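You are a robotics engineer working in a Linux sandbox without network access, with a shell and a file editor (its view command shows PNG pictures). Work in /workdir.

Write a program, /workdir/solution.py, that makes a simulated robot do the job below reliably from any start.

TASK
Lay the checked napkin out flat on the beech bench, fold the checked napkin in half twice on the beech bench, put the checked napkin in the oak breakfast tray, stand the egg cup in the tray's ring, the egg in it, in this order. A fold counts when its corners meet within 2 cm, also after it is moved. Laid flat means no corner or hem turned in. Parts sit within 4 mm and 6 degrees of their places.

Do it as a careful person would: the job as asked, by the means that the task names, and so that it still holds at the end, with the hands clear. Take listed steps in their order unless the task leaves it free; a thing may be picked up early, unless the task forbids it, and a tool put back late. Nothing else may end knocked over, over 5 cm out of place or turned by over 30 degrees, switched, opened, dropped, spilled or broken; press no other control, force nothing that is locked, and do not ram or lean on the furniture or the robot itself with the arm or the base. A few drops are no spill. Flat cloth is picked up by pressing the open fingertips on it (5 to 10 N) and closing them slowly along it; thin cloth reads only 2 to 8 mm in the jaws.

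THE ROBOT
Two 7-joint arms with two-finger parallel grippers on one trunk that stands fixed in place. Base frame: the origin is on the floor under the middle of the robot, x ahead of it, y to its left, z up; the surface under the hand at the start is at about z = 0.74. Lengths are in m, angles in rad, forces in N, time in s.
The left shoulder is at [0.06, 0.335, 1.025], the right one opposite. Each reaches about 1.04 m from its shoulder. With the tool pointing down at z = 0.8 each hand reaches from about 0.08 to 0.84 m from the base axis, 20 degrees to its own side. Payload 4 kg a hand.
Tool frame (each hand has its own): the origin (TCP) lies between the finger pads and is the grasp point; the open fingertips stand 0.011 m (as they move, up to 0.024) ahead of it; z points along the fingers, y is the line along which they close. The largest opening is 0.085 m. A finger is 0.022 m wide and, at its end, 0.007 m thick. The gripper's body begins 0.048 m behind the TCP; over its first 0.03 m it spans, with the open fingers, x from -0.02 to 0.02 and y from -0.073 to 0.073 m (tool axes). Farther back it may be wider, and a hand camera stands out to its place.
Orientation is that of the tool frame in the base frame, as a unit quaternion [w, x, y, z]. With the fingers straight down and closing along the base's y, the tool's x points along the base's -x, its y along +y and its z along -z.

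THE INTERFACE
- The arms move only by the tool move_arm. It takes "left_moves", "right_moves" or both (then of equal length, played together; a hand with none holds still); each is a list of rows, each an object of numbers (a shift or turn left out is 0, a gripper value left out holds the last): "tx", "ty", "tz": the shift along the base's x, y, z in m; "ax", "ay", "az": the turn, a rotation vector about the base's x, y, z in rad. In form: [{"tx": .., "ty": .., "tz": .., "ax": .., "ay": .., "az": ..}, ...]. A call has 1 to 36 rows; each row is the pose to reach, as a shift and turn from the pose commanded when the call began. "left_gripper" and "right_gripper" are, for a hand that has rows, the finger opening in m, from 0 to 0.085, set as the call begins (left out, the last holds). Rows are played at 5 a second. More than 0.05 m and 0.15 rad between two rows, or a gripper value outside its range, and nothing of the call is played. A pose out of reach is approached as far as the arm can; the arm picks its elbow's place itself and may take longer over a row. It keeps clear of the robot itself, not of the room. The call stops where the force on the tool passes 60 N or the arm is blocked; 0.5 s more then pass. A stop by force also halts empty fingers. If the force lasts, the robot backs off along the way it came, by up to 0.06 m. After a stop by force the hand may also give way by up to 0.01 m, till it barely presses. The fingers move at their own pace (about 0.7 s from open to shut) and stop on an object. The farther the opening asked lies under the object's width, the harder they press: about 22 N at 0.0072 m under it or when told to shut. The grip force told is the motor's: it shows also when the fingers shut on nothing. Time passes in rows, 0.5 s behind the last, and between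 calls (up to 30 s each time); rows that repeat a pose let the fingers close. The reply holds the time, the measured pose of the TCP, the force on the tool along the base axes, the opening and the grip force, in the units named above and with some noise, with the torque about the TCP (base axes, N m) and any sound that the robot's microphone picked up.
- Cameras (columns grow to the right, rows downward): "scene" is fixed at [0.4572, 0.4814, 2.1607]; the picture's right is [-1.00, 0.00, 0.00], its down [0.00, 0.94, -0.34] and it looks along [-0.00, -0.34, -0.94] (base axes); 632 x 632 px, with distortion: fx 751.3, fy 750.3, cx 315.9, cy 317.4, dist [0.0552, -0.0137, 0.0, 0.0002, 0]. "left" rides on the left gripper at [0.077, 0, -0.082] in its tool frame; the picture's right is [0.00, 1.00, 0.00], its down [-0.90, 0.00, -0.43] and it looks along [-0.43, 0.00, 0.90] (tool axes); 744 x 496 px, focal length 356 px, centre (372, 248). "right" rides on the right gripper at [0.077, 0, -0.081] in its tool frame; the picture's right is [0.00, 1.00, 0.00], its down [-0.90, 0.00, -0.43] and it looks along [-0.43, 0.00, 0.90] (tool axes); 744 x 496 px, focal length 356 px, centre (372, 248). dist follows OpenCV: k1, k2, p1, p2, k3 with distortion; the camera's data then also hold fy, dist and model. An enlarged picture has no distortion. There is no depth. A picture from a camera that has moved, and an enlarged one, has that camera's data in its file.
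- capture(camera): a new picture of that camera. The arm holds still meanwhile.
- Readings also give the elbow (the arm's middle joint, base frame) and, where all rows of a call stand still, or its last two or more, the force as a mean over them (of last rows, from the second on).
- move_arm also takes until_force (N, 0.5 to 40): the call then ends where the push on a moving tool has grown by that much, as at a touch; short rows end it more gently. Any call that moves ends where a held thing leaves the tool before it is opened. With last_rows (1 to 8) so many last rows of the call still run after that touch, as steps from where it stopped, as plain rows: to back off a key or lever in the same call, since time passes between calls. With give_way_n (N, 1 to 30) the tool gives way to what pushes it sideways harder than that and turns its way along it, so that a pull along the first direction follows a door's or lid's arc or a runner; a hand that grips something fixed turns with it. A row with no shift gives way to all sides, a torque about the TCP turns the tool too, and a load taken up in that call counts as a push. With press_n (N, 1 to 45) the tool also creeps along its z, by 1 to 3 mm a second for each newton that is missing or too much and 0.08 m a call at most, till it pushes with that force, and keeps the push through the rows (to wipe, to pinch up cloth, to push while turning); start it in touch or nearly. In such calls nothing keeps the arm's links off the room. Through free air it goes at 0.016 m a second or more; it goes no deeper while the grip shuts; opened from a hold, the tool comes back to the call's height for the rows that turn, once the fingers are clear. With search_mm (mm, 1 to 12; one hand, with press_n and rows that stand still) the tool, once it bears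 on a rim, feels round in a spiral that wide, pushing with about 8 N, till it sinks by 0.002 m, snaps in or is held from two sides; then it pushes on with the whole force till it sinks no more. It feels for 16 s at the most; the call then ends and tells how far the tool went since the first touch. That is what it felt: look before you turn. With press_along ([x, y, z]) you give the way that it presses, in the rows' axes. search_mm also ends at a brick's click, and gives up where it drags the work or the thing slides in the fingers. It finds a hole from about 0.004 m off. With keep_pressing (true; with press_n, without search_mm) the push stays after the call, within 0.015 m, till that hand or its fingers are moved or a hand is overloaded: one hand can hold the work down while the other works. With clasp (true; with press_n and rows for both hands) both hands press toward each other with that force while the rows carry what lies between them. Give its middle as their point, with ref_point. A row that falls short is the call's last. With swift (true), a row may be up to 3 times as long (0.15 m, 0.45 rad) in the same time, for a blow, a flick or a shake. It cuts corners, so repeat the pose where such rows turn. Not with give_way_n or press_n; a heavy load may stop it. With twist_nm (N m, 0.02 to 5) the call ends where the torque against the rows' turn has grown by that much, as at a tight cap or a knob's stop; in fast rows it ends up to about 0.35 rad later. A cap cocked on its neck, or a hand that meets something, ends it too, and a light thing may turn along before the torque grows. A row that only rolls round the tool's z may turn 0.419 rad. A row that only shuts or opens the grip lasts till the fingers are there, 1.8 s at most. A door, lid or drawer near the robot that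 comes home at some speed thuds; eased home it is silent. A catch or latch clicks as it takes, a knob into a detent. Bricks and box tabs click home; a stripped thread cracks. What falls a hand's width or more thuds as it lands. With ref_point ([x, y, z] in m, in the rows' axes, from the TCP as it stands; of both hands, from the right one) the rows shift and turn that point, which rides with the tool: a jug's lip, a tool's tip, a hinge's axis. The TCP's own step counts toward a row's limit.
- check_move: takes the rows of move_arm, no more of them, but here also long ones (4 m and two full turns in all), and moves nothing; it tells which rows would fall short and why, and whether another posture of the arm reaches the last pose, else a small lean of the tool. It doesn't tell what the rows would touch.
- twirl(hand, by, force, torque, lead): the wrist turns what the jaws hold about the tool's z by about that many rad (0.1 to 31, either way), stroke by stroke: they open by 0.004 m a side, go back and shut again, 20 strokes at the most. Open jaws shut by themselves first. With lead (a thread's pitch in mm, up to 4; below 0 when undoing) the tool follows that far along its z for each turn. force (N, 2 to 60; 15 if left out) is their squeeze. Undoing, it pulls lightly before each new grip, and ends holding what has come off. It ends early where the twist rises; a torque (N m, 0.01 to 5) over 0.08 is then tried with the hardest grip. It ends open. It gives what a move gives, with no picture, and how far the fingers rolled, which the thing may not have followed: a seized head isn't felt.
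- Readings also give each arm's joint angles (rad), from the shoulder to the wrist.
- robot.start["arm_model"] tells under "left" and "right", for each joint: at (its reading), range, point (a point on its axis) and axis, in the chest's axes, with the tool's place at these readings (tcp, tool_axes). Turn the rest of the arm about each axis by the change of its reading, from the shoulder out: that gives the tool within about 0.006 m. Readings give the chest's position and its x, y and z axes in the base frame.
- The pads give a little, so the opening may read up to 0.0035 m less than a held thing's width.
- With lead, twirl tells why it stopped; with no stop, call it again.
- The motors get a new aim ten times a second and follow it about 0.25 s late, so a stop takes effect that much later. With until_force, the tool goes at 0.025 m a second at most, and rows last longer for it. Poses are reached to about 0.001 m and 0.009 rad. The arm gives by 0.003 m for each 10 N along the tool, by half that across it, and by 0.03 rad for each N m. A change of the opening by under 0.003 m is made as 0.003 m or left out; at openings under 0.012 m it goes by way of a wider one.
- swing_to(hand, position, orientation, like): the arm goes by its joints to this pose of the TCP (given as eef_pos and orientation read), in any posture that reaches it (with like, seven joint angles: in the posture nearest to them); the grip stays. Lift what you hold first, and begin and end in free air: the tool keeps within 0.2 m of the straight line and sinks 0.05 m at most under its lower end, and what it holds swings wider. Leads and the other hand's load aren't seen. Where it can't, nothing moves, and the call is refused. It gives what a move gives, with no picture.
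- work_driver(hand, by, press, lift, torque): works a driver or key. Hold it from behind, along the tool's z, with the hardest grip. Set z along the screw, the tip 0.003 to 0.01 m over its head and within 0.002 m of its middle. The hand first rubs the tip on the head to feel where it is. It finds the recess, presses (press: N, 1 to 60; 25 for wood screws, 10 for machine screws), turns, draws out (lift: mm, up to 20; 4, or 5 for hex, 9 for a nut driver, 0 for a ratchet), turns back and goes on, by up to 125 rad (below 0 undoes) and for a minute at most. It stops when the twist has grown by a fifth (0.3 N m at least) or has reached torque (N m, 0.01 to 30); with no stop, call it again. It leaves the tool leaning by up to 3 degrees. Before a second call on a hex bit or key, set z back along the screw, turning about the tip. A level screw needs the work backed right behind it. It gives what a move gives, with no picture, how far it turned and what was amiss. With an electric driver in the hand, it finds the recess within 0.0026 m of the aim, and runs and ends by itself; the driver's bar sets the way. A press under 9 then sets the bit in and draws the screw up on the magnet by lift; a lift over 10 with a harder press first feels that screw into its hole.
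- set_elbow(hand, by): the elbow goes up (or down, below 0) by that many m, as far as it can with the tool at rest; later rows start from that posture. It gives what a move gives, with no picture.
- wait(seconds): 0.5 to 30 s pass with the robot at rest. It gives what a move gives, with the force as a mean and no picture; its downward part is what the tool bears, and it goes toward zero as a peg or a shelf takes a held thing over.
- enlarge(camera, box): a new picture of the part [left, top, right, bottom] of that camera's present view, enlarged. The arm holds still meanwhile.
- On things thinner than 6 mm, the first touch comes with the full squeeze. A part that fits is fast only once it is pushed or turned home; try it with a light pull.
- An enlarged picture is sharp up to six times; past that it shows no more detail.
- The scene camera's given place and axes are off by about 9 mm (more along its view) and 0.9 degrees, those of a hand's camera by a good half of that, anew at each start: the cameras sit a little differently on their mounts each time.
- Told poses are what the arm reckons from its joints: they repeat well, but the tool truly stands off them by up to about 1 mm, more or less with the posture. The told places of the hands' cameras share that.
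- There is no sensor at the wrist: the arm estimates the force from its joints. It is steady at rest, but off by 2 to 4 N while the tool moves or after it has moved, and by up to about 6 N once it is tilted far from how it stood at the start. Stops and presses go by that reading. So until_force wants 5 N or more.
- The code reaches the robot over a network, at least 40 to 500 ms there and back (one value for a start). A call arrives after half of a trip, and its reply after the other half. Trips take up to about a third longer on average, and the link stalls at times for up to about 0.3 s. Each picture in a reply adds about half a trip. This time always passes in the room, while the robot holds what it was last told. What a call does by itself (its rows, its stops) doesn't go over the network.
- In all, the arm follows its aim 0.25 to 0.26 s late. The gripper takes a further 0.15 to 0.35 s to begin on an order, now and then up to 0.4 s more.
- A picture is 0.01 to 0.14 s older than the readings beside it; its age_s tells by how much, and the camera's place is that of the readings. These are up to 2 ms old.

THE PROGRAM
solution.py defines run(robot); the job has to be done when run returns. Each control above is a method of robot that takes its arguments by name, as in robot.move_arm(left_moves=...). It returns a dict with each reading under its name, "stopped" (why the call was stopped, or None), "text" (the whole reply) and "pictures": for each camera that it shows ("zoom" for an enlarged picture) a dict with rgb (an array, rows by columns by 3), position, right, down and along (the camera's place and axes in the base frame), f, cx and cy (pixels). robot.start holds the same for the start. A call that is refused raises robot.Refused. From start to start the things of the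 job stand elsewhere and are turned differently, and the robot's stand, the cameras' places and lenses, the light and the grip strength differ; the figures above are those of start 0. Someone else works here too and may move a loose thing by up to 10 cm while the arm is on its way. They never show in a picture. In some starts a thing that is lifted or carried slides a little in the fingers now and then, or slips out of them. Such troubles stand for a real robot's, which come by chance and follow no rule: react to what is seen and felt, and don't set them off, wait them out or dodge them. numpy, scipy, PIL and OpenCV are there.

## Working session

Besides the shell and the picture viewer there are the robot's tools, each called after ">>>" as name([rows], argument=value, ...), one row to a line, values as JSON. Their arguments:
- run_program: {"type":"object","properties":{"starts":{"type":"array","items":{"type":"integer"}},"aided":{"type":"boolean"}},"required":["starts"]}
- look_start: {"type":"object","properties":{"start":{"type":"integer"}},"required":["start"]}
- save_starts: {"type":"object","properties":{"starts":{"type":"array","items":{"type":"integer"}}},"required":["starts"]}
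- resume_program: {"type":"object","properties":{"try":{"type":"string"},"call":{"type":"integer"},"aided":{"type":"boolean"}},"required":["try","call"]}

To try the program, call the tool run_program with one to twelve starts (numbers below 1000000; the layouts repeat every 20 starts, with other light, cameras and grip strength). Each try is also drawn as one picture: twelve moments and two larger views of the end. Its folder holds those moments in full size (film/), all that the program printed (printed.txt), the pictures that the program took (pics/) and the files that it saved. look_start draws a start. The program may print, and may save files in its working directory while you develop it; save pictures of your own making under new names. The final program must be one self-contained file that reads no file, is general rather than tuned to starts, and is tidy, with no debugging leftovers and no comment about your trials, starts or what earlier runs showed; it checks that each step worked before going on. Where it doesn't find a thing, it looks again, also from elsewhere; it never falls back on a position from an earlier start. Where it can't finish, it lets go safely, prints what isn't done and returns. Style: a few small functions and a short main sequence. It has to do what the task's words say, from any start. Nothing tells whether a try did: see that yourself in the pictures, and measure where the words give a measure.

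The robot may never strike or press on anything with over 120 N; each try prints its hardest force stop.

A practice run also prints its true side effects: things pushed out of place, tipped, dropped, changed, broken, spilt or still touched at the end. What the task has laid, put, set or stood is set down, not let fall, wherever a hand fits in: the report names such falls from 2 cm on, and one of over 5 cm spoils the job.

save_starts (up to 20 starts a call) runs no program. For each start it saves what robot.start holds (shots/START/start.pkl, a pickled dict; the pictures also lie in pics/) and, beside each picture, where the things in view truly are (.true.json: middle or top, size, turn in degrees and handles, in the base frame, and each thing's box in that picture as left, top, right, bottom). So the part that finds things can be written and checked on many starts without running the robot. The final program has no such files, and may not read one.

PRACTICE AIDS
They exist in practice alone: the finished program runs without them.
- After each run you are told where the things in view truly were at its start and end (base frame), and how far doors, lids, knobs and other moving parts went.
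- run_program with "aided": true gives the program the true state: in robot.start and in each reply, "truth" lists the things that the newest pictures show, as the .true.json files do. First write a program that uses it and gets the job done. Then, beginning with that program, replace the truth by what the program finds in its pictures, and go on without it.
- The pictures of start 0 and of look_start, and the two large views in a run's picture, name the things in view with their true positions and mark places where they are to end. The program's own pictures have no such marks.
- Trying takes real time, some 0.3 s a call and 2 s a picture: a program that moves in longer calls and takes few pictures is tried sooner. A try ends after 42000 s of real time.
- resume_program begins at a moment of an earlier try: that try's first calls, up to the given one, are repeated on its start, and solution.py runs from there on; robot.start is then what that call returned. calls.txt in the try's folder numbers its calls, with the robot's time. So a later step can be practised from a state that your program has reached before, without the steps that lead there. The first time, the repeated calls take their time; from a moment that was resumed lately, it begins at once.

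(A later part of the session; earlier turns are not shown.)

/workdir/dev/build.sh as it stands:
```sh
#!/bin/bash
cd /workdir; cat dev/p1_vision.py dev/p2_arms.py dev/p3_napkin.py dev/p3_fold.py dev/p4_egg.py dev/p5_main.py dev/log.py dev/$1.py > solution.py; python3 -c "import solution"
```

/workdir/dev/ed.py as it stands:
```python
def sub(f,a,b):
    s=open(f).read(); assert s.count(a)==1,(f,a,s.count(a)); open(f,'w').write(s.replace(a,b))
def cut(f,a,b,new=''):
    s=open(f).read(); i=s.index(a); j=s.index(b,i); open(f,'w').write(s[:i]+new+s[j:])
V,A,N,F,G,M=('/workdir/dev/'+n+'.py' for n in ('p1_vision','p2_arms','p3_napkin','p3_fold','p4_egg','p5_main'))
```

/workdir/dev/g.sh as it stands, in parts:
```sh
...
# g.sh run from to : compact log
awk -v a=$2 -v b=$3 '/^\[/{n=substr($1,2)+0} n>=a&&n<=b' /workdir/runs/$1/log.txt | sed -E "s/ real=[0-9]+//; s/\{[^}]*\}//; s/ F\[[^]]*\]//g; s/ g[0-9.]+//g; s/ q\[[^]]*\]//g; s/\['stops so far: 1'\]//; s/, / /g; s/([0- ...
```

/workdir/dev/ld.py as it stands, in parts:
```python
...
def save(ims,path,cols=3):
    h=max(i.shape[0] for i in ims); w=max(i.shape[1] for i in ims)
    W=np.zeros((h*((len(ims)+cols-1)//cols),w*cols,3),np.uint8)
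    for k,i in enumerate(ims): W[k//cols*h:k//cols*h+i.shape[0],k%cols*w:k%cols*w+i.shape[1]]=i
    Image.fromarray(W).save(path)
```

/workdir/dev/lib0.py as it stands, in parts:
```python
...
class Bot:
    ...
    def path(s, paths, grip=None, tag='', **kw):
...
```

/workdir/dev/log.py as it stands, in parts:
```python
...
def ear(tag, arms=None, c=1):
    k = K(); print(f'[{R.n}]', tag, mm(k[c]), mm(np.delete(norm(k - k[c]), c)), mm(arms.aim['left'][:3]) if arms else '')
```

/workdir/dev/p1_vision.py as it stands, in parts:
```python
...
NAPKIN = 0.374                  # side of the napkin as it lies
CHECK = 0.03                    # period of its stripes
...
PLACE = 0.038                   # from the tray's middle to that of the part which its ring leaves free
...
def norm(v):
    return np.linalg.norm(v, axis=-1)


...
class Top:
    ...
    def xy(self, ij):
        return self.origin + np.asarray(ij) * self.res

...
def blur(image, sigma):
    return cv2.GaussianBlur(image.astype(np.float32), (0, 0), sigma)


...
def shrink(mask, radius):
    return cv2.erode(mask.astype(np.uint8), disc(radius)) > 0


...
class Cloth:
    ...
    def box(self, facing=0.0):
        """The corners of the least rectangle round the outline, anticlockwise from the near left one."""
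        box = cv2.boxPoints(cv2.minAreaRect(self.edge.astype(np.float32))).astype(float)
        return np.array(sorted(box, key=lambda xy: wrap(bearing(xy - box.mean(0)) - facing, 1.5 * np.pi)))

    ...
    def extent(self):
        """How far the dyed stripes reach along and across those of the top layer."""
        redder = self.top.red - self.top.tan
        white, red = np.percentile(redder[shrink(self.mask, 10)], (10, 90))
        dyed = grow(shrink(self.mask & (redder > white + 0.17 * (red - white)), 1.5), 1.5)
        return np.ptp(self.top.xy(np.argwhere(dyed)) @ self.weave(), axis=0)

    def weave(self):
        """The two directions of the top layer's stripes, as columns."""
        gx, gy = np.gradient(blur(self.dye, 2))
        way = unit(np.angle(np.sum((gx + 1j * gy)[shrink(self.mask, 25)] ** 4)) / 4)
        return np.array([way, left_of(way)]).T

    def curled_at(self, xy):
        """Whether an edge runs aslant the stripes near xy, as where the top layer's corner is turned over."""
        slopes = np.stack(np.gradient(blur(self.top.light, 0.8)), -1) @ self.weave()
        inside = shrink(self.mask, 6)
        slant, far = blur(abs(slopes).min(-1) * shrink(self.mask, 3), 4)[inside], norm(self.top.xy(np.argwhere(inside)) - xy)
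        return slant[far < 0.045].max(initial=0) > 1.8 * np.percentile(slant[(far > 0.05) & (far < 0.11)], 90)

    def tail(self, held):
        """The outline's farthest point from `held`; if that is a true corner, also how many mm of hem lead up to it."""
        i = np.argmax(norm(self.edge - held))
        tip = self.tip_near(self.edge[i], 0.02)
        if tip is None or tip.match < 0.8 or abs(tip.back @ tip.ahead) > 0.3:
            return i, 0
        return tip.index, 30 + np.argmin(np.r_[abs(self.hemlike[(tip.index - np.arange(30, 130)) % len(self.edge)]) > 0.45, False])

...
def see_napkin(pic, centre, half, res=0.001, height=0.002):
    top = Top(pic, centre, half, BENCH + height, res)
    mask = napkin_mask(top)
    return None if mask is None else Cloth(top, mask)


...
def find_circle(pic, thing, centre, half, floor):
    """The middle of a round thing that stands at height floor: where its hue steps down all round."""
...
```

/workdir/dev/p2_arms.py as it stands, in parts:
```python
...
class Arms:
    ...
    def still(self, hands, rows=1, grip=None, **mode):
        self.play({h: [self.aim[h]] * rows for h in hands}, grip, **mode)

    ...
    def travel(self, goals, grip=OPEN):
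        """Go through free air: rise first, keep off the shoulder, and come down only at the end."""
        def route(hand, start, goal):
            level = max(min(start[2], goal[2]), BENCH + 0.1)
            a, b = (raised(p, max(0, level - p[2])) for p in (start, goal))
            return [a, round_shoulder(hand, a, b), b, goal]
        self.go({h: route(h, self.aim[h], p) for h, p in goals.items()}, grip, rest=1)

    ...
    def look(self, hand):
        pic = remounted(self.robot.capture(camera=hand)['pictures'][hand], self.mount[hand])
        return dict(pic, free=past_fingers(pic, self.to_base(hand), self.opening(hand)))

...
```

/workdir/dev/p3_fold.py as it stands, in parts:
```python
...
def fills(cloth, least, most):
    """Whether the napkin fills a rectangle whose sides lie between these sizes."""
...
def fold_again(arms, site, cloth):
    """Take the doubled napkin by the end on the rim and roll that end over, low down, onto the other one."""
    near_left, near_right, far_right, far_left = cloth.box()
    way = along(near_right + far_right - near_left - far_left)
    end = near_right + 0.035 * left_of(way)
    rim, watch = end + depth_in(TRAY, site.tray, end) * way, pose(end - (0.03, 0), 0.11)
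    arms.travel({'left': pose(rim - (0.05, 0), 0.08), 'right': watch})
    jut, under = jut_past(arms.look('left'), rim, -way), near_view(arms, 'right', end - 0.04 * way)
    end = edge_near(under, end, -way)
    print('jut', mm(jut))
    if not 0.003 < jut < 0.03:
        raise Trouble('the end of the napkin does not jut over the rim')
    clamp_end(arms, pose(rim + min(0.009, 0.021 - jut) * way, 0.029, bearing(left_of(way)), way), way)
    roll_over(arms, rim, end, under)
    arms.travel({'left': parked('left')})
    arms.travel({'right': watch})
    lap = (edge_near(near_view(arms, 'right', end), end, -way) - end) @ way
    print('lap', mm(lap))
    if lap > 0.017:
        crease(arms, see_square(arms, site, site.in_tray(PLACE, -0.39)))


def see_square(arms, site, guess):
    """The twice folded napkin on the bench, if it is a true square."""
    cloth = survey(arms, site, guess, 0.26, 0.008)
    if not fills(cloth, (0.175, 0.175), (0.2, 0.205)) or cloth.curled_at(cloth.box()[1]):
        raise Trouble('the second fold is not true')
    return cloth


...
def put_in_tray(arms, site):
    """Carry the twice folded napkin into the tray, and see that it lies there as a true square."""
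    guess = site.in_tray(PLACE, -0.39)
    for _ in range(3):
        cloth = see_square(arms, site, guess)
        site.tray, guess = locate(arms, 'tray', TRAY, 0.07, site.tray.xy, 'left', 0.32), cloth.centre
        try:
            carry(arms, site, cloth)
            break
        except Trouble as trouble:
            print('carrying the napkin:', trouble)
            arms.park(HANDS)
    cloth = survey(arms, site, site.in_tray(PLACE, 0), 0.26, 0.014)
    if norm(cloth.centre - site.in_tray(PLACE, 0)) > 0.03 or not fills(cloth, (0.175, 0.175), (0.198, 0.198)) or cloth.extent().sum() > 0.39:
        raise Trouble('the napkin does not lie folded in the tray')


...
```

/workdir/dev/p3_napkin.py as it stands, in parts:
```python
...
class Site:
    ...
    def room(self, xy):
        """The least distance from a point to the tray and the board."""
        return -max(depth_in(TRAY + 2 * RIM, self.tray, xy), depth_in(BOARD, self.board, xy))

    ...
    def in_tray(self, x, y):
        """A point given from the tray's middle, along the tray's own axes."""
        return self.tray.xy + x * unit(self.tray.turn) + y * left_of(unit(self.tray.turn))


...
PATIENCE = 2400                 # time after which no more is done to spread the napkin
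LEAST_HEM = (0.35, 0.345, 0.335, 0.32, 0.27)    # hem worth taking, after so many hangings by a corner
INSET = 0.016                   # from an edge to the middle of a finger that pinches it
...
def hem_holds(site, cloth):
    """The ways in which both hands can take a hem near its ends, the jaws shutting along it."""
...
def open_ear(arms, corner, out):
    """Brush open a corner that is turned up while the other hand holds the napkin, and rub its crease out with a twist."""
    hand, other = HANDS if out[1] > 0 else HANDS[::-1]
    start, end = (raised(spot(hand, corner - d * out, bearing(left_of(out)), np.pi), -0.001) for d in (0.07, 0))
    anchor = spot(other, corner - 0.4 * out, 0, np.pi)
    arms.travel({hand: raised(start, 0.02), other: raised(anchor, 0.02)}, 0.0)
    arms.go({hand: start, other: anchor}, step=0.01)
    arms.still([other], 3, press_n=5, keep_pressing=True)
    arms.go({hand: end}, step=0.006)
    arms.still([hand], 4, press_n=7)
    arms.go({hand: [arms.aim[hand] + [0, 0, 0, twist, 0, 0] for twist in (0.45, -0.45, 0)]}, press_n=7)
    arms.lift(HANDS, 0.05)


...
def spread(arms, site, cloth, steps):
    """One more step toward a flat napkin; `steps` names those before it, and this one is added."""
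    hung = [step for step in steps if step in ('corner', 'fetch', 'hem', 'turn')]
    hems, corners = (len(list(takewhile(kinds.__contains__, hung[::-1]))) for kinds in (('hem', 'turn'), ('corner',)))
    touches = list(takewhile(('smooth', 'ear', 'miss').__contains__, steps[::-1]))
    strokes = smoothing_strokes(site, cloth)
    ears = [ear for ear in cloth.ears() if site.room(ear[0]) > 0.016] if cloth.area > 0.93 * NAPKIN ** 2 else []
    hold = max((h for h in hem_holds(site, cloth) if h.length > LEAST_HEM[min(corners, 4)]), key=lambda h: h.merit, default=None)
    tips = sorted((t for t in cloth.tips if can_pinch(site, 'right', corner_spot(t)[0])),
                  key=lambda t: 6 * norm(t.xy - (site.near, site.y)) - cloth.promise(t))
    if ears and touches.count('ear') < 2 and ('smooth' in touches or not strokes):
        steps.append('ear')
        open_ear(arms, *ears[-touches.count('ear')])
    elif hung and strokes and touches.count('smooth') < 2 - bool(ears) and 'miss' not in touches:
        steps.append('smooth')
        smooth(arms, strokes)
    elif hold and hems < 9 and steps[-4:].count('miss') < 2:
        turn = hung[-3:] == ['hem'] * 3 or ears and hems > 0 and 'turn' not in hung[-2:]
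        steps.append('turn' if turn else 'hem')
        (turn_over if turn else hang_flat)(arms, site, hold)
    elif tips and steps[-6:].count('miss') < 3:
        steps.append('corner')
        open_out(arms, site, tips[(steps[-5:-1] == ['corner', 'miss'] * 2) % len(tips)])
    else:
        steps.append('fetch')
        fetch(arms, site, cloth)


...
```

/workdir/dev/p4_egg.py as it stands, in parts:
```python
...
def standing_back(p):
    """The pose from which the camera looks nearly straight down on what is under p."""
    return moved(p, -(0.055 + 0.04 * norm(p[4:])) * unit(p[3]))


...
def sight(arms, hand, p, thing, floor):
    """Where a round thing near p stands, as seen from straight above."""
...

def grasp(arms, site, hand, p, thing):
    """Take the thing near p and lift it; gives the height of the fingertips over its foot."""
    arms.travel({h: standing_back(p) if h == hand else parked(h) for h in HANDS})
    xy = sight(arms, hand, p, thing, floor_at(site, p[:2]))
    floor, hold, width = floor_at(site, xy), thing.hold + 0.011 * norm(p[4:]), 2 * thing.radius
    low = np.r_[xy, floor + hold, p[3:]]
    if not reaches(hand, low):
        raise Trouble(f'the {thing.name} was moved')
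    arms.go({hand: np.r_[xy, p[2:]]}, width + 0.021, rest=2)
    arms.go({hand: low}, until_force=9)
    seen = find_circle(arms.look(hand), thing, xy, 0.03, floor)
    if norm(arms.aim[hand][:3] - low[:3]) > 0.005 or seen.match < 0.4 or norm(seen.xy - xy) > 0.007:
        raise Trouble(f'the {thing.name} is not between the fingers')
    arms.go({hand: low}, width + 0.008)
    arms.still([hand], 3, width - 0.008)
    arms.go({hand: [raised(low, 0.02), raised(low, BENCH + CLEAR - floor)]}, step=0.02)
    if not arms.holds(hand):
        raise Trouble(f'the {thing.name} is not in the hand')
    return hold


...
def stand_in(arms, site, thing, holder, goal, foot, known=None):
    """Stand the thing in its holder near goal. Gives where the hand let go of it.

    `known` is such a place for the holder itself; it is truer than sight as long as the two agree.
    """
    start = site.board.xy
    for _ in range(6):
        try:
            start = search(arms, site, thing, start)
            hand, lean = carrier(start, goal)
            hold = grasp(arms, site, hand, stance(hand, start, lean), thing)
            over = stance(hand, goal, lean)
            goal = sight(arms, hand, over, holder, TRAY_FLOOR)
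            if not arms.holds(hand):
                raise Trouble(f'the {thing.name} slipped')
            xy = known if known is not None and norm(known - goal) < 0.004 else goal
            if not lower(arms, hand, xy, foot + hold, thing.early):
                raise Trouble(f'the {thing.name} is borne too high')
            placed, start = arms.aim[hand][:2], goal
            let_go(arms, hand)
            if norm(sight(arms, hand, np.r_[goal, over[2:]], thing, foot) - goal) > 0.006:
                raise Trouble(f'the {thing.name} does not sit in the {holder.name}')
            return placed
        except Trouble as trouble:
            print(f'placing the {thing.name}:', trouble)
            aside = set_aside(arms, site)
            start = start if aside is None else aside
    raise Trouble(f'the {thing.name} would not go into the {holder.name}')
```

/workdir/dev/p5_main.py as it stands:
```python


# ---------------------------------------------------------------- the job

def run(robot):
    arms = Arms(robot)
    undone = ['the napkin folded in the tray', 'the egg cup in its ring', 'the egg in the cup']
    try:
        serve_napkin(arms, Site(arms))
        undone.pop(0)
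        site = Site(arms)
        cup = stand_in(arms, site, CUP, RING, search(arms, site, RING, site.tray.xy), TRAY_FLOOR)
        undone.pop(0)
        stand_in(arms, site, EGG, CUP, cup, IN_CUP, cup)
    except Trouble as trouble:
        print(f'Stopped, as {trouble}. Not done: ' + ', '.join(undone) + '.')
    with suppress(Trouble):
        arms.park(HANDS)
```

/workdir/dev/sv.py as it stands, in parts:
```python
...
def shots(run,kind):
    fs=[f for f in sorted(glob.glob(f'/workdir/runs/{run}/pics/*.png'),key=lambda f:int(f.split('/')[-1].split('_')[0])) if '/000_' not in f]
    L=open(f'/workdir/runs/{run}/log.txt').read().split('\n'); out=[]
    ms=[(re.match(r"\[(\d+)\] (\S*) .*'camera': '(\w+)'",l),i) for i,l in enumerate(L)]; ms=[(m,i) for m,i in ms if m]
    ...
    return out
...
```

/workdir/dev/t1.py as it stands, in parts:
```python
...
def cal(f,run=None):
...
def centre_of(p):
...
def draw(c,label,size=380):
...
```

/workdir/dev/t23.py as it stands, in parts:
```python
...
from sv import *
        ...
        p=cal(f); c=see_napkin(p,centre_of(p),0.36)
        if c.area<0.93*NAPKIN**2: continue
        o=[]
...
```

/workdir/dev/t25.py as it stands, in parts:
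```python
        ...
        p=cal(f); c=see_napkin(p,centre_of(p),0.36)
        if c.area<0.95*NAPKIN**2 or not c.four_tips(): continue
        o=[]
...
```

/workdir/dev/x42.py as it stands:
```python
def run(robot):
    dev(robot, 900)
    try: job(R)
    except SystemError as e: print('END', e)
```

```bash
cd /workdir/dev; grep -E -A1 "^\[(159|16[0-8])\]" ../runs/250_start172/log.txt | sed -E 's/ q\[[^]]*\]//g; s/real=[0-9]+//' | cut -c1-260; echo; grep -E -A1 "^\[(29[3-9]|30[01])\]" ../runs/250_start174/log.txt | sed -E 's/ q\[[^]]*\]//g; s/real=[0-9]+//' | cut -c1-260; sed -i 's/if c.area<0.95/if not c or c.area<0.95/' t25.py; sed -i 's/if c.area<0.93/if not c or c.area<0.75/' t23.py; python3 t25.py 250_start177; python3 t23.py 250_start177 250_start161 250_start179 250_start164 250_start165; python3 t23.py 250_start169 250_start172 250_start174 | grep -E " (237|181|351|158|127|261) "
```

```text
[159] survey>look_at>look t=414.1  {'camera': 'right'}  
      NAPKIN [[325, 161, 741], [364, -179, 743], [700, -208, 743], [699, 162, 741]] 0.98 0.751
[160] open_ear>travel>go t=419.4  {'right_moves': 16, 'left_moves': 16, 'right_gripper': 0.0, 'left_gripper': 0.0}  l [0.5989, 0.084, 0.7877] F[2.5, -1.1, 1.8] o0.0 g29.4 | r [0.3803, -0.1622, 0.7868] F[-0.9, 1.2, 1.6] o0.0 g29.8
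      NAPKIN [[325, 161, 741], [364, -179, 743], [700, -208, 743], [699, 162, 741]] 0.98 0.751
[161] spread>open_ear>go t=420.4  {'right_moves': 2, 'left_moves': 2}  l [0.5999, 0.084, 0.7681] F[3.1, -1.6, 1.6] o0.0 g29.1 | r [0.3804, -0.1624, 0.7667] F[-0.9, 0.6, 1.5] o0.0 g29.8
      NAPKIN [[325, 161, 741], [364, -179, 743], [700, -208, 743], [699, 162, 741]] 0.98 0.751
[162] spread>open_ear>still t=421.7  {'left_moves': 3, 'press_n': 5, 'keep_pressing': True}  l [0.6, 0.0839, 0.7655] F[1.4, -0.3, 2.0] o0.0 g29.2 | r [0.3804, -0.1622, 0.7671] F[-0.8, 0.6, 1.6] o0.0 g30.4
      NAPKIN [[325, 161, 741], [364, -179, 743], [700, -208, 743], [699, 162, 741]] 0.98 0.751
[163] spread>open_ear>go t=424.7  {'right_moves': 12}  l [0.5995, 0.0824, 0.7652] F[0.1, -1.1, 5.2] o0.0 g29.3 | r [0.3348, -0.2146, 0.7677] F[3.4, 5.5, 0.0] o0.0 g29.2
      NAPKIN [[324, 120, 741], [344, -201, 741], [666, -212, 743], [687, 152, 742]] 0.89 0.752
[164] spread>open_ear>still t=426.1  {'right_moves': 4, 'press_n': 7}  l [0.5995, 0.0823, 0.7652] F[0.1, -1.1, 5.3] o0.0 g29.1 | r [0.3352, -0.2145, 0.7656] F[2.2, 4.6, 5.8] o0.0 g29.7
      NAPKIN [[324, 120, 741], [344, -200, 740], [666, -212, 743], [687, 152, 742]] 0.89 0.752
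[165] spread>open_ear>go t=429.8  {'right_moves': 15, 'press_n': 7}  l [0.5993, 0.0822, 0.7652] F[-0.4, -0.4, 5.5] o0.0 g28.9 | r [0.3351, -0.2145, 0.7656] F[2.1, 3.5, 6.4] o0.0 g29.5
      NAPKIN [[324, 114, 741], [345, -200, 740], [665, -211, 743], [687, 151, 741]] 0.88 0.752
[166] open_ear>lift>go t=431.0  {'left_moves': 3, 'right_moves': 3}  l [0.5994, 0.0845, 0.8125] F[0.3, -0.8, 1.5] o0.0 g28.8 | r [0.3341, -0.2143, 0.8132] F[0.9, 2.3, 0.4] o0.0 g30.0
      NAPKIN [[321, 116, 741], [350, -200, 741], [666, -218, 743], [681, 137, 741]] 0.88 0.753
[167] look_at>travel>go t=434.9  {'left_moves': 16, 'right_moves': 16, 'left_gripper': 0.085, 'right_gripper': 0.085}  l [0.4201, 0.4799, 1.0444] F[2.0, 0.5, 1.0] o0.0848 g0.1 | r [0.4304, -0.023, 1.2221] F[-0.5, 1.5, -0.8] o0.0851 g0.1
      NAPKIN [[321, 116, 741], [350, -200, 741], [666, -218, 743], [681, 137, 741]] 0.88 0.753
[168] survey>look_at>look t=434.9  {'camera': 'right'}  
      NAPKIN [[321, 116, 741], [350, -200, 741], [666, -218, 743], [681, 137, 741]] 0.88 0.753

[293] survey>look_at>look t=734.7  {'camera': 'left'}  
      NAPKIN [[654, 244, 741], [312, 205, 741], [314, -154, 741], [677, -123, 755]] 0.98 0.755
[294] open_ear>travel>go t=741.2  {'left_moves': 22, 'right_moves': 22, 'left_gripper': 0.0, 'right_gripper': 0.0}  l [0.3385, 0.1766, 0.787] F[0.2, -0.2, 0.6] o0.0 g15.5 | r [0.5856, -0.0414, 0.7874] F[-0.8, 1.1, -2.0] o0.0 g14.8
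      NAPKIN [[654, 244, 741], [312, 205, 741], [314, -154, 741], [677, -123, 755]] 0.98 0.755
[295] spread>open_ear>go t=742.4  {'left_moves': 3, 'right_moves': 3}  l [0.3385, 0.1777, 0.7665] F[0.9, 1.2, -0.5] o0.0 g15.4 | r [0.586, -0.0419, 0.7682] F[-1.7, 0.6, -0.7] o0.0 g14.9
      NAPKIN [[654, 244, 741], [312, 205, 741], [314, -154, 741], [677, -123, 755]] 0.98 0.755
[296] spread>open_ear>still t=743.6  {'right_moves': 3, 'press_n': 5, 'keep_pressing': True}  l [0.3382, 0.1772, 0.7667] F[0.7, 1.0, -0.5] o0.0 g15.2 | r [0.587, -0.0412, 0.7645] F[-3.2, 0.0, 4.7] o0.0 g14.7
      NAPKIN [[654, 244, 741], [312, 205, 741], [314, -154, 741], [677, -123, 755]] 0.98 0.755
[297] spread>open_ear>go t=746.7  {'left_moves': 12}  l [0.2858, 0.2228, 0.767] F[0.4, 0.3, 0.4] o0.0 g15.1 | r [0.5869, -0.0412, 0.7645] F[-3.0, 0.1, 4.4] o0.0 g14.9
      NAPKIN [[651, 247, 741], [313, 195, 741], [312, -152, 741], [678, -122, 753]] 0.98 0.753
[298] spread>open_ear>still t=748.1  {'left_moves': 4, 'press_n': 7}  l [0.2857, 0.2225, 0.7639] F[0.7, 1.6, 7.9] o0.0 g14.9 | r [0.5869, -0.0412, 0.7645] F[-3.1, 0.1, 4.6] o0.0 g14.6
      NAPKIN [[651, 247, 741], [313, 195, 741], [312, -152, 741], [678, -122, 753]] 0.98 0.753
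[299] spread>open_ear>go t=751.7  {'left_moves': 15, 'press_n': 7}  l [0.2847, 0.2236, 0.7638] F[-0.6, 1.7, 6.0] o0.0 g15.6 | r [0.5869, -0.0412, 0.7645] F[-3.0, 0.1, 4.6] o0.0 g14.2
      NAPKIN [[651, 247, 741], [313, 195, 741], [312, -152, 741], [678, -122, 753]] 0.98 0.753
[300] open_ear>lift>go t=753.1  {'left_moves': 3, 'right_moves': 3}  l [0.2855, 0.2228, 0.8113] F[1.0, 0.0, 0.7] o0.0 g15.0 | r [0.5863, -0.0414, 0.8107] F[-1.5, 1.4, -0.4] o0.0 g14.8
      NAPKIN [[651, 247, 741], [313, 195, 741], [312, -152, 741], [677, -121, 754]] 0.98 0.754
[301] look_at>travel>go t=758.2  {'left_moves': 22, 'right_moves': 22, 'left_gripper': 0.085, 'right_gripper': 0.085}  l [0.4306, 0.0297, 1.2232] F[0.4, 0.2, -0.2] o0.0851 g0.0 | r [0.4193, -0.4796, 1.0439] F[-3.1, 2.1, -1.5] o0.0851 g0.1
      NAPKIN [[651, 247, 741], [313, 195, 741], [312, -152, 741], [677, -121, 754]] 0.98 0.754
177 138 False [374, 371, 364, 365] c0 m0.90 a-0.11 gap0.5 z2 off4 | c1 m0.92 a-0.11 gap0.9 z1 off4 | c2 m0.89 a0.18 gap2.0 z5 off6 | c3 m0.92 a0.07 gap2.4 z6 off5
177 145 False [371, 371, 372, 369] c0 m0.92 a-0.13 gap0.8 z2 off4 | c1 m0.94 a-0.04 gap1.9 z1 off4 | c2 m0.93 a0.17 gap1.7 z5 off7 | c3 m0.93 a0.06 gap2.1 z7 off5
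177 154 False [372, 371, 372, 369] c0 m0.91 a-0.00 gap3.8 z3 off4 | c1 m0.92 a-0.02 gap2.8 z1 off6 | c2 m0.93 a0.20 gap3.1 z5 off9 | c3 m0.90 a0.09 gap3.0 z7 off8
177 165 False [372, 368, 373, 369] c0 m0.85 a0.07 gap8.4 z2 off1 | c1 m0.94 a-0.02 gap2.8 z1 off5 | c2 m0.94 a0.18 gap3.2 z5 off9 | c3 m0.89 a0.12 gap3.3 z7 off10
177 176 False [371, 369, 372, 369] c0 m0.86 a0.10 gap7.5 z1 off2 | c1 m0.92 a-0.01 gap3.1 z1 off6 | c2 m0.94 a0.19 gap3.1 z5 off10 | c3 m0.89 a0.12 gap3.6 z7 off9
177 206 False [373, 371, 358, 369] c3 m0.92 a-0.09 gap1.0 z1 off6 | c2 m0.91 a0.05 gap0.3 z4 off4 | c1 m0.87 a0.03 gap1.6 z3 off5 | c0 m0.89 a-0.15 gap1.4 z1 off5
177 213 True [374, 372, 373, 368] c3 m0.95 a-0.08 gap1.1 z1 off5 | c2 m0.88 a0.06 gap0.3 z4 off4 | c1 m0.94 a0.00 gap1.1 z3 off5 | c0 m0.92 a-0.09 gap1.5 z1 off3
177 138 [374, 371, 364, 365] []
177 145 [371, 371, 372, 369] []
177 152 [372, 371, 372, 369] []
177 154 [372, 371, 372, 369] []
177 163 [372, 368, 373, 369] []
177 165 [372, 368, 373, 369] ['c0 [316, 190] off-2 z2 gap7 sides[369, 369]']
177 174 [371, 369, 372, 369] []
177 176 [371, 369, 372, 369] ['c0 [315, 188] off-3 z1 gap5 sides[368, 368]']
177 190 [284, 375, 287, 313] []
177 206 [373, 371, 358, 369] []
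177 213 [374, 372, 373, 368] []
161 48 [322, 369, 229, 316] []
161 103 [244, 360, 340, 329] []
161 119 [328, 355, 345, 313] []
161 135 [353, 339, 373, 316] []
161 148 [259, 279, 269, 374] []
161 164 [353, 371, 363, 370] []
161 171 [376, 369, 373, 375] []
179 133 [321, 338, 340, 289] ['c1 [670, 297] off35 z18 gap16 sides[367, 360]']
164 55 [368, 365, 367, 375] []
164 148 [319, 369, 369, 371] ['c0 [327, 317] off4 z1 gap5 sides[377, 318]']
164 155 [367, 367, 370, 372] []
164 248 [368, 357, 371, 310] ['c2 [690, 280] off13 z1 gap14 sides[328, 370]']
164 264 [370, 367, 329, 289] ['c2 [696, 303] off60 z1 gap13 sides[337, 360]']
164 280 [368, 371, 367, 371] []
165 48 [355, 367, 367, 368] []
165 55 [368, 370, 372, 365] []
165 249 [355, 372, 320, 301] []
165 265 [370, 370, 362, 373] []
165 272 [369, 373, 371, 372] []
169 158 [332, 347, 354, 291] ['c1 [666, -258] off10 z1 gap12 sides[357, 358]']
169 237 [349, 285, 330, 259] ['c3 [318, 87] off35 z18 gap20 sides[372, 284]']
172 127 [328, 260, 327, 353] []
172 181 [324, 253, 332, 277] ['c0 [375, 157] off44 z2 gap7 sides[297, 346]', 'c3 [366, -199] off40 z2 gap17 sides[340, 316]', 'c1 [711, 147] off58 z2 gap29 sides[373, 294]']
172 261 [353, 319, 325, 333] ['c1 [686, 130] off65 z5 gap31 sides[369, 364]']
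174 351 [256, 358, 271, 309] ['c1 [707, -135] off24 z11 gap14 sides[289, 374]']
```

```bash
cd /workdir/dev; cat > t29.py <<'E'
import sys; sys.path.insert(0,'/workdir/dev')
from sv import *
ims=[]
for run,ns in (('250_start160',(88,184,200)),('250_start161',(207,223,224)),('250_start162',(318,)),('250_start163',(108,109,123,139)),('250_start164',(91,191,317,331)),('250_start165',(308,)),('250_start166',(109,126)),('250_start177',(250,251,267)),('251_start160',(21,35)),('252_start165',(24,39)),('253_start164',(21,))):
    for f,n,K in shots(run,'survey'):
        if n not in ns: continue
        p=cal(f); c=see_napkin(p,centre_of(p),0.14,height=0.008 if K[:,2].min()<0.745 else 0.014)
        slopes = np.stack(np.gradient(blur(c.top.light, 0.8)), -1) @ c.weave()
        inside=shrink(c.mask,12); s=blur(abs(slopes).min(-1)*shrink(c.mask,3),4)
        s2=blur(abs(slopes).min(-1)*shrink(c.mask,3),10)
        d=c.dye-blur(c.dye*c.mask,15)/(blur(c.mask,15)+1e-6); d*=c.mask; ij=np.mgrid[:280,:280].transpose(1,2,0)/1000
        amp=[]
        for w in c.weave().T:
            e=d*np.exp(2j*np.pi*(ij@w)/CHECK); amp.append(abs(blur(e.real,14)+1j*blur(e.imag,14)))
        coh=2*(amp[0]**2+amp[1]**2)/(blur(d*d,14)*blur(c.mask,14)+1e-9)
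        print(run[-3:],n,f'slant {s[inside].max()/np.percentile(s[inside],75):.1f} {s2[inside].max()/np.percentile(s2[inside],50):.1f} coh {coh[shrink(c.mask,20)].min():.2f}',c.curled_at(c.box()[1]),f'max {norm(K[:,None]-K).max()*1000:.0f}')
        ims.append(draw(c,f'{run[-3:]} {n}',260))
save(ims,'/tmp/a.png',6)
E
python3 t29.py
```

```text
160 88 slant 4.1 2.6 coh 0.01 False max 24
160 184 slant 1.6 1.2 coh 0.76 False max 15
160 200 slant 1.6 1.2 coh 0.73 False max 6
161 207 slant 3.6 2.4 coh 0.33 False max 14
161 224 slant 2.1 1.7 coh 0.64 False max 11
162 318 slant 4.8 2.4 coh 0.01 False max 32
163 108 slant 1.7 1.2 coh 0.78 False max 25
163 123 slant 1.7 1.2 coh 0.78 False max 20
163 139 slant 1.9 1.2 coh 0.73 False max 8
164 91 slant 4.3 2.6 coh 0.05 False max 19
164 191 slant 1.8 1.3 coh 0.19 False max 15
164 317 slant 1.9 1.3 coh 0.29 False max 21
164 331 slant 2.2 1.7 coh 0.16 False max 22
165 308 slant 2.9 2.1 coh 0.35 True max 28
166 109 slant 1.7 1.2 coh 0.78 False max 17
166 126 slant 1.9 1.3 coh 0.74 False max 7
177 250 slant 1.8 1.3 coh 0.76 False max 16
177 267 slant 1.7 1.3 coh 0.71 False max 4
160 21 slant 1.6 1.2 coh 0.80 False max 25
160 35 slant 1.7 1.2 coh 0.82 False max 17
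165 24 slant 1.8 1.3 coh 0.76 False max 24
165 39 slant 1.8 1.3 coh 0.77 False max 19
164 21 slant 1.7 1.2 coh 0.81 False max 17
```

View /tmp/a.png

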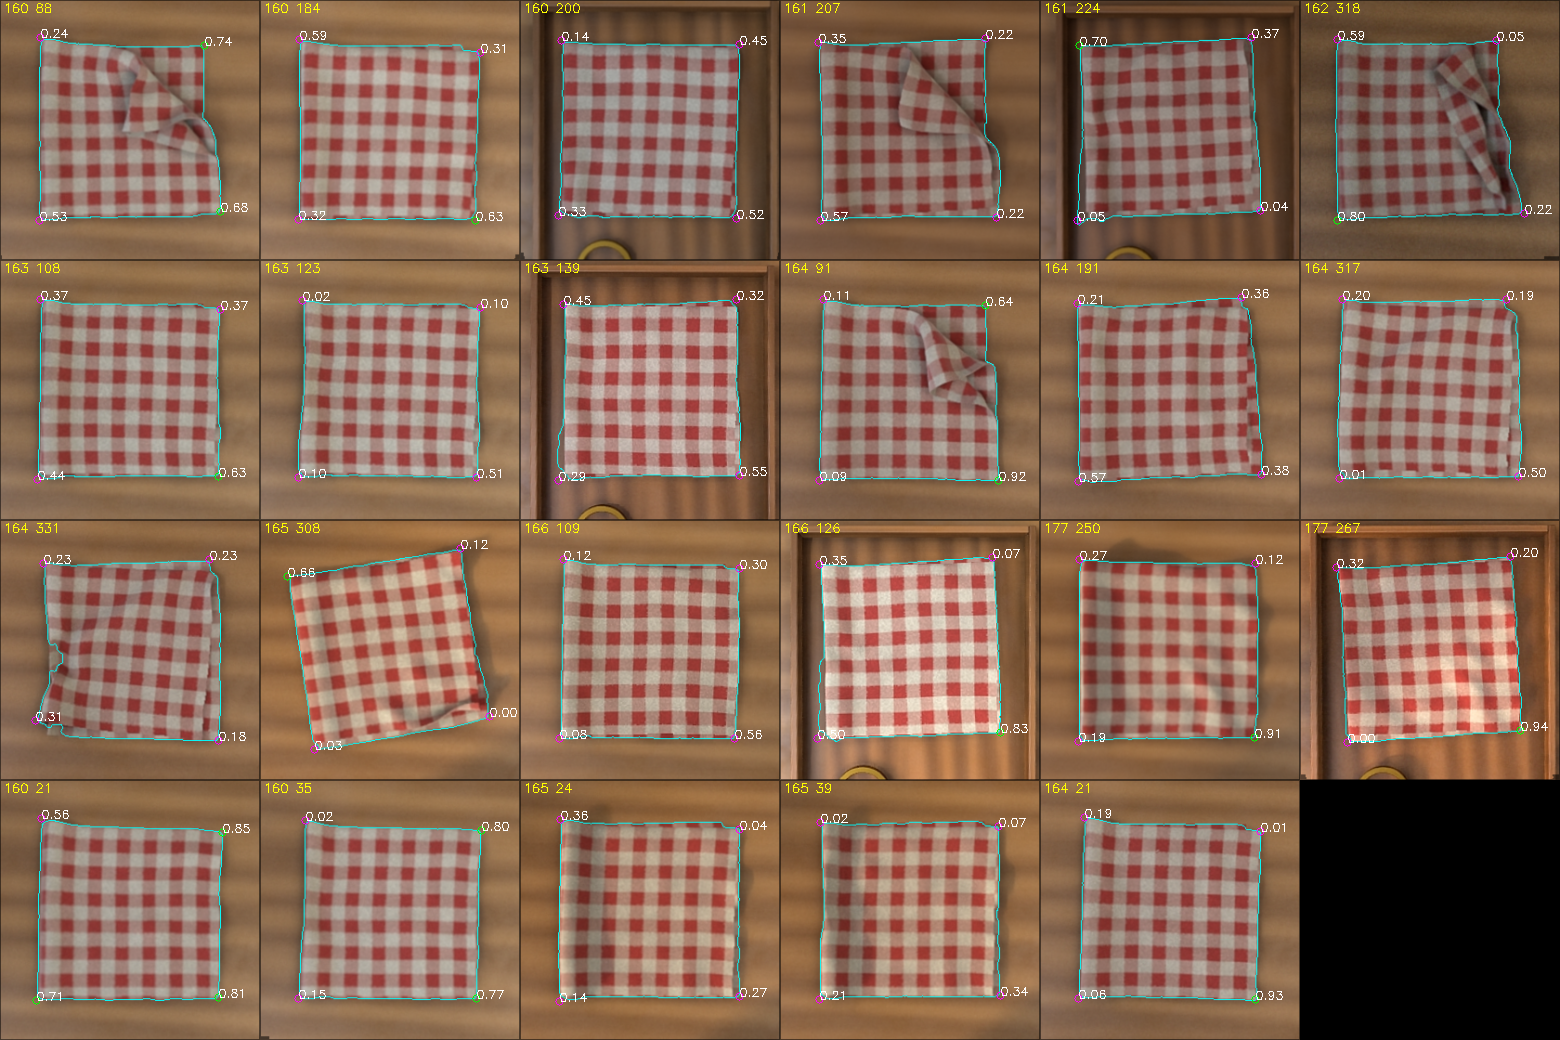

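```bash
cd /workdir/dev; python3 - <<'E'
from ed import *
cut(V,"    def curled_at(self, xy):","    def tail(self",'''    def curled(self):
        """Whether an edge runs aslant the folded napkin's stripes, as where a flap or a free corner is turned over."""
        slopes = np.stack(np.gradient(blur(self.top.light, 0.8)), -1) @ self.weave()
        slant = blur(abs(slopes).min(-1) * shrink(self.mask, 3), 4)
        inside, body = shrink(self.mask, 6), slant[shrink(self.mask, 12)]
        far = norm(self.top.xy(np.argwhere(inside)) - self.box()[1])
        corner, beside = slant[inside][far < 0.045], slant[inside][(far > 0.05) & (far < 0.11)]
        return corner.max(initial=0) > 1.8 * np.percentile(beside, 90) or body.max() > 3 * np.percentile(body, 75)

''')
sub(F,"or cloth.curled_at(cloth.box()[1]):","or cloth.curled():")
sub(F,"""    if norm(cloth.centre - site.in_tray(PLACE, 0)) > 0.03 or not fills(cloth, (0.175, 0.175), (0.198, 0.198)) or cloth.extent().sum() > 0.39:
""","""    true = fills(cloth, (0.175, 0.175), (0.198, 0.198)) and cloth.extent().sum() < 0.39
    if not true or norm(cloth.centre - site.in_tray(PLACE, 0)) > 0.03:
""")
sub(F,"if not 0.003 < jut < 0.03:","if not 0.001 < jut < 0.03:")
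sub(N,"for d in (0.07, 0))","for d in (0.08, 0))")
sub(N,"""    ears = [ear for ear in cloth.ears() if site.room(ear[0]) > 0.016] if cloth.area > 0.93 * NAPKIN ** 2 else []
    hold = max((h for h in hem_holds(site, cloth) if h.length > LEAST_HEM[min(corners, 4)]), key=lambda h: h.merit, default=None)
""","""    share, turned = cloth.area / NAPKIN ** 2, hung[-1:] == ['turn']
    ears = sorted((ear for ear in cloth.ears() if site.room(ear[0]) > 0.016 and (share > 0.93 or turned)),
                  key=lambda ear: -norm(cloth.edge - ear[0]).min())
    least = LEAST_HEM[-1 if share > 0.78 else min(corners, len(LEAST_HEM) - 1)]
    hold = max((h for h in hem_holds(site, cloth) if h.length > least), key=lambda h: h.merit, default=None)
""")
sub(N,"LEAST_HEM = (0.35, 0.345, 0.335, 0.32, 0.27)    #","LEAST_HEM = (0.34, 0.335, 0.32, 0.29)    #")
sub(N,"    arms.still([other], 3, press_n=5, keep_pressing=True)","    arms.still([other], 4, press_n=7, keep_pressing=True)")
sub(G,"""            if norm(sight(arms, hand, np.r_[goal, over[2:]], thing, foot) - goal) > 0.006:
""","""            if not stands_at(arms, hand, np.r_[goal, over[2:]], thing, foot):
""")
sub(G,"def grasp(arms,",'''def stands_at(arms, hand, p, thing, floor):
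    arms.travel({hand: standing_back(p)}, None)
    seen = find_circle(arms.look(hand), thing, p[:2], 0.012, floor)
    return seen.match > 0.55 and norm(seen.xy - p[:2]) < 0.006


def grasp(arms,''')
E
sed -i 's/dev(robot, 900)/dev(robot, 750)/' x42.py; ./build.sh x42
```

```text
(no output)
```

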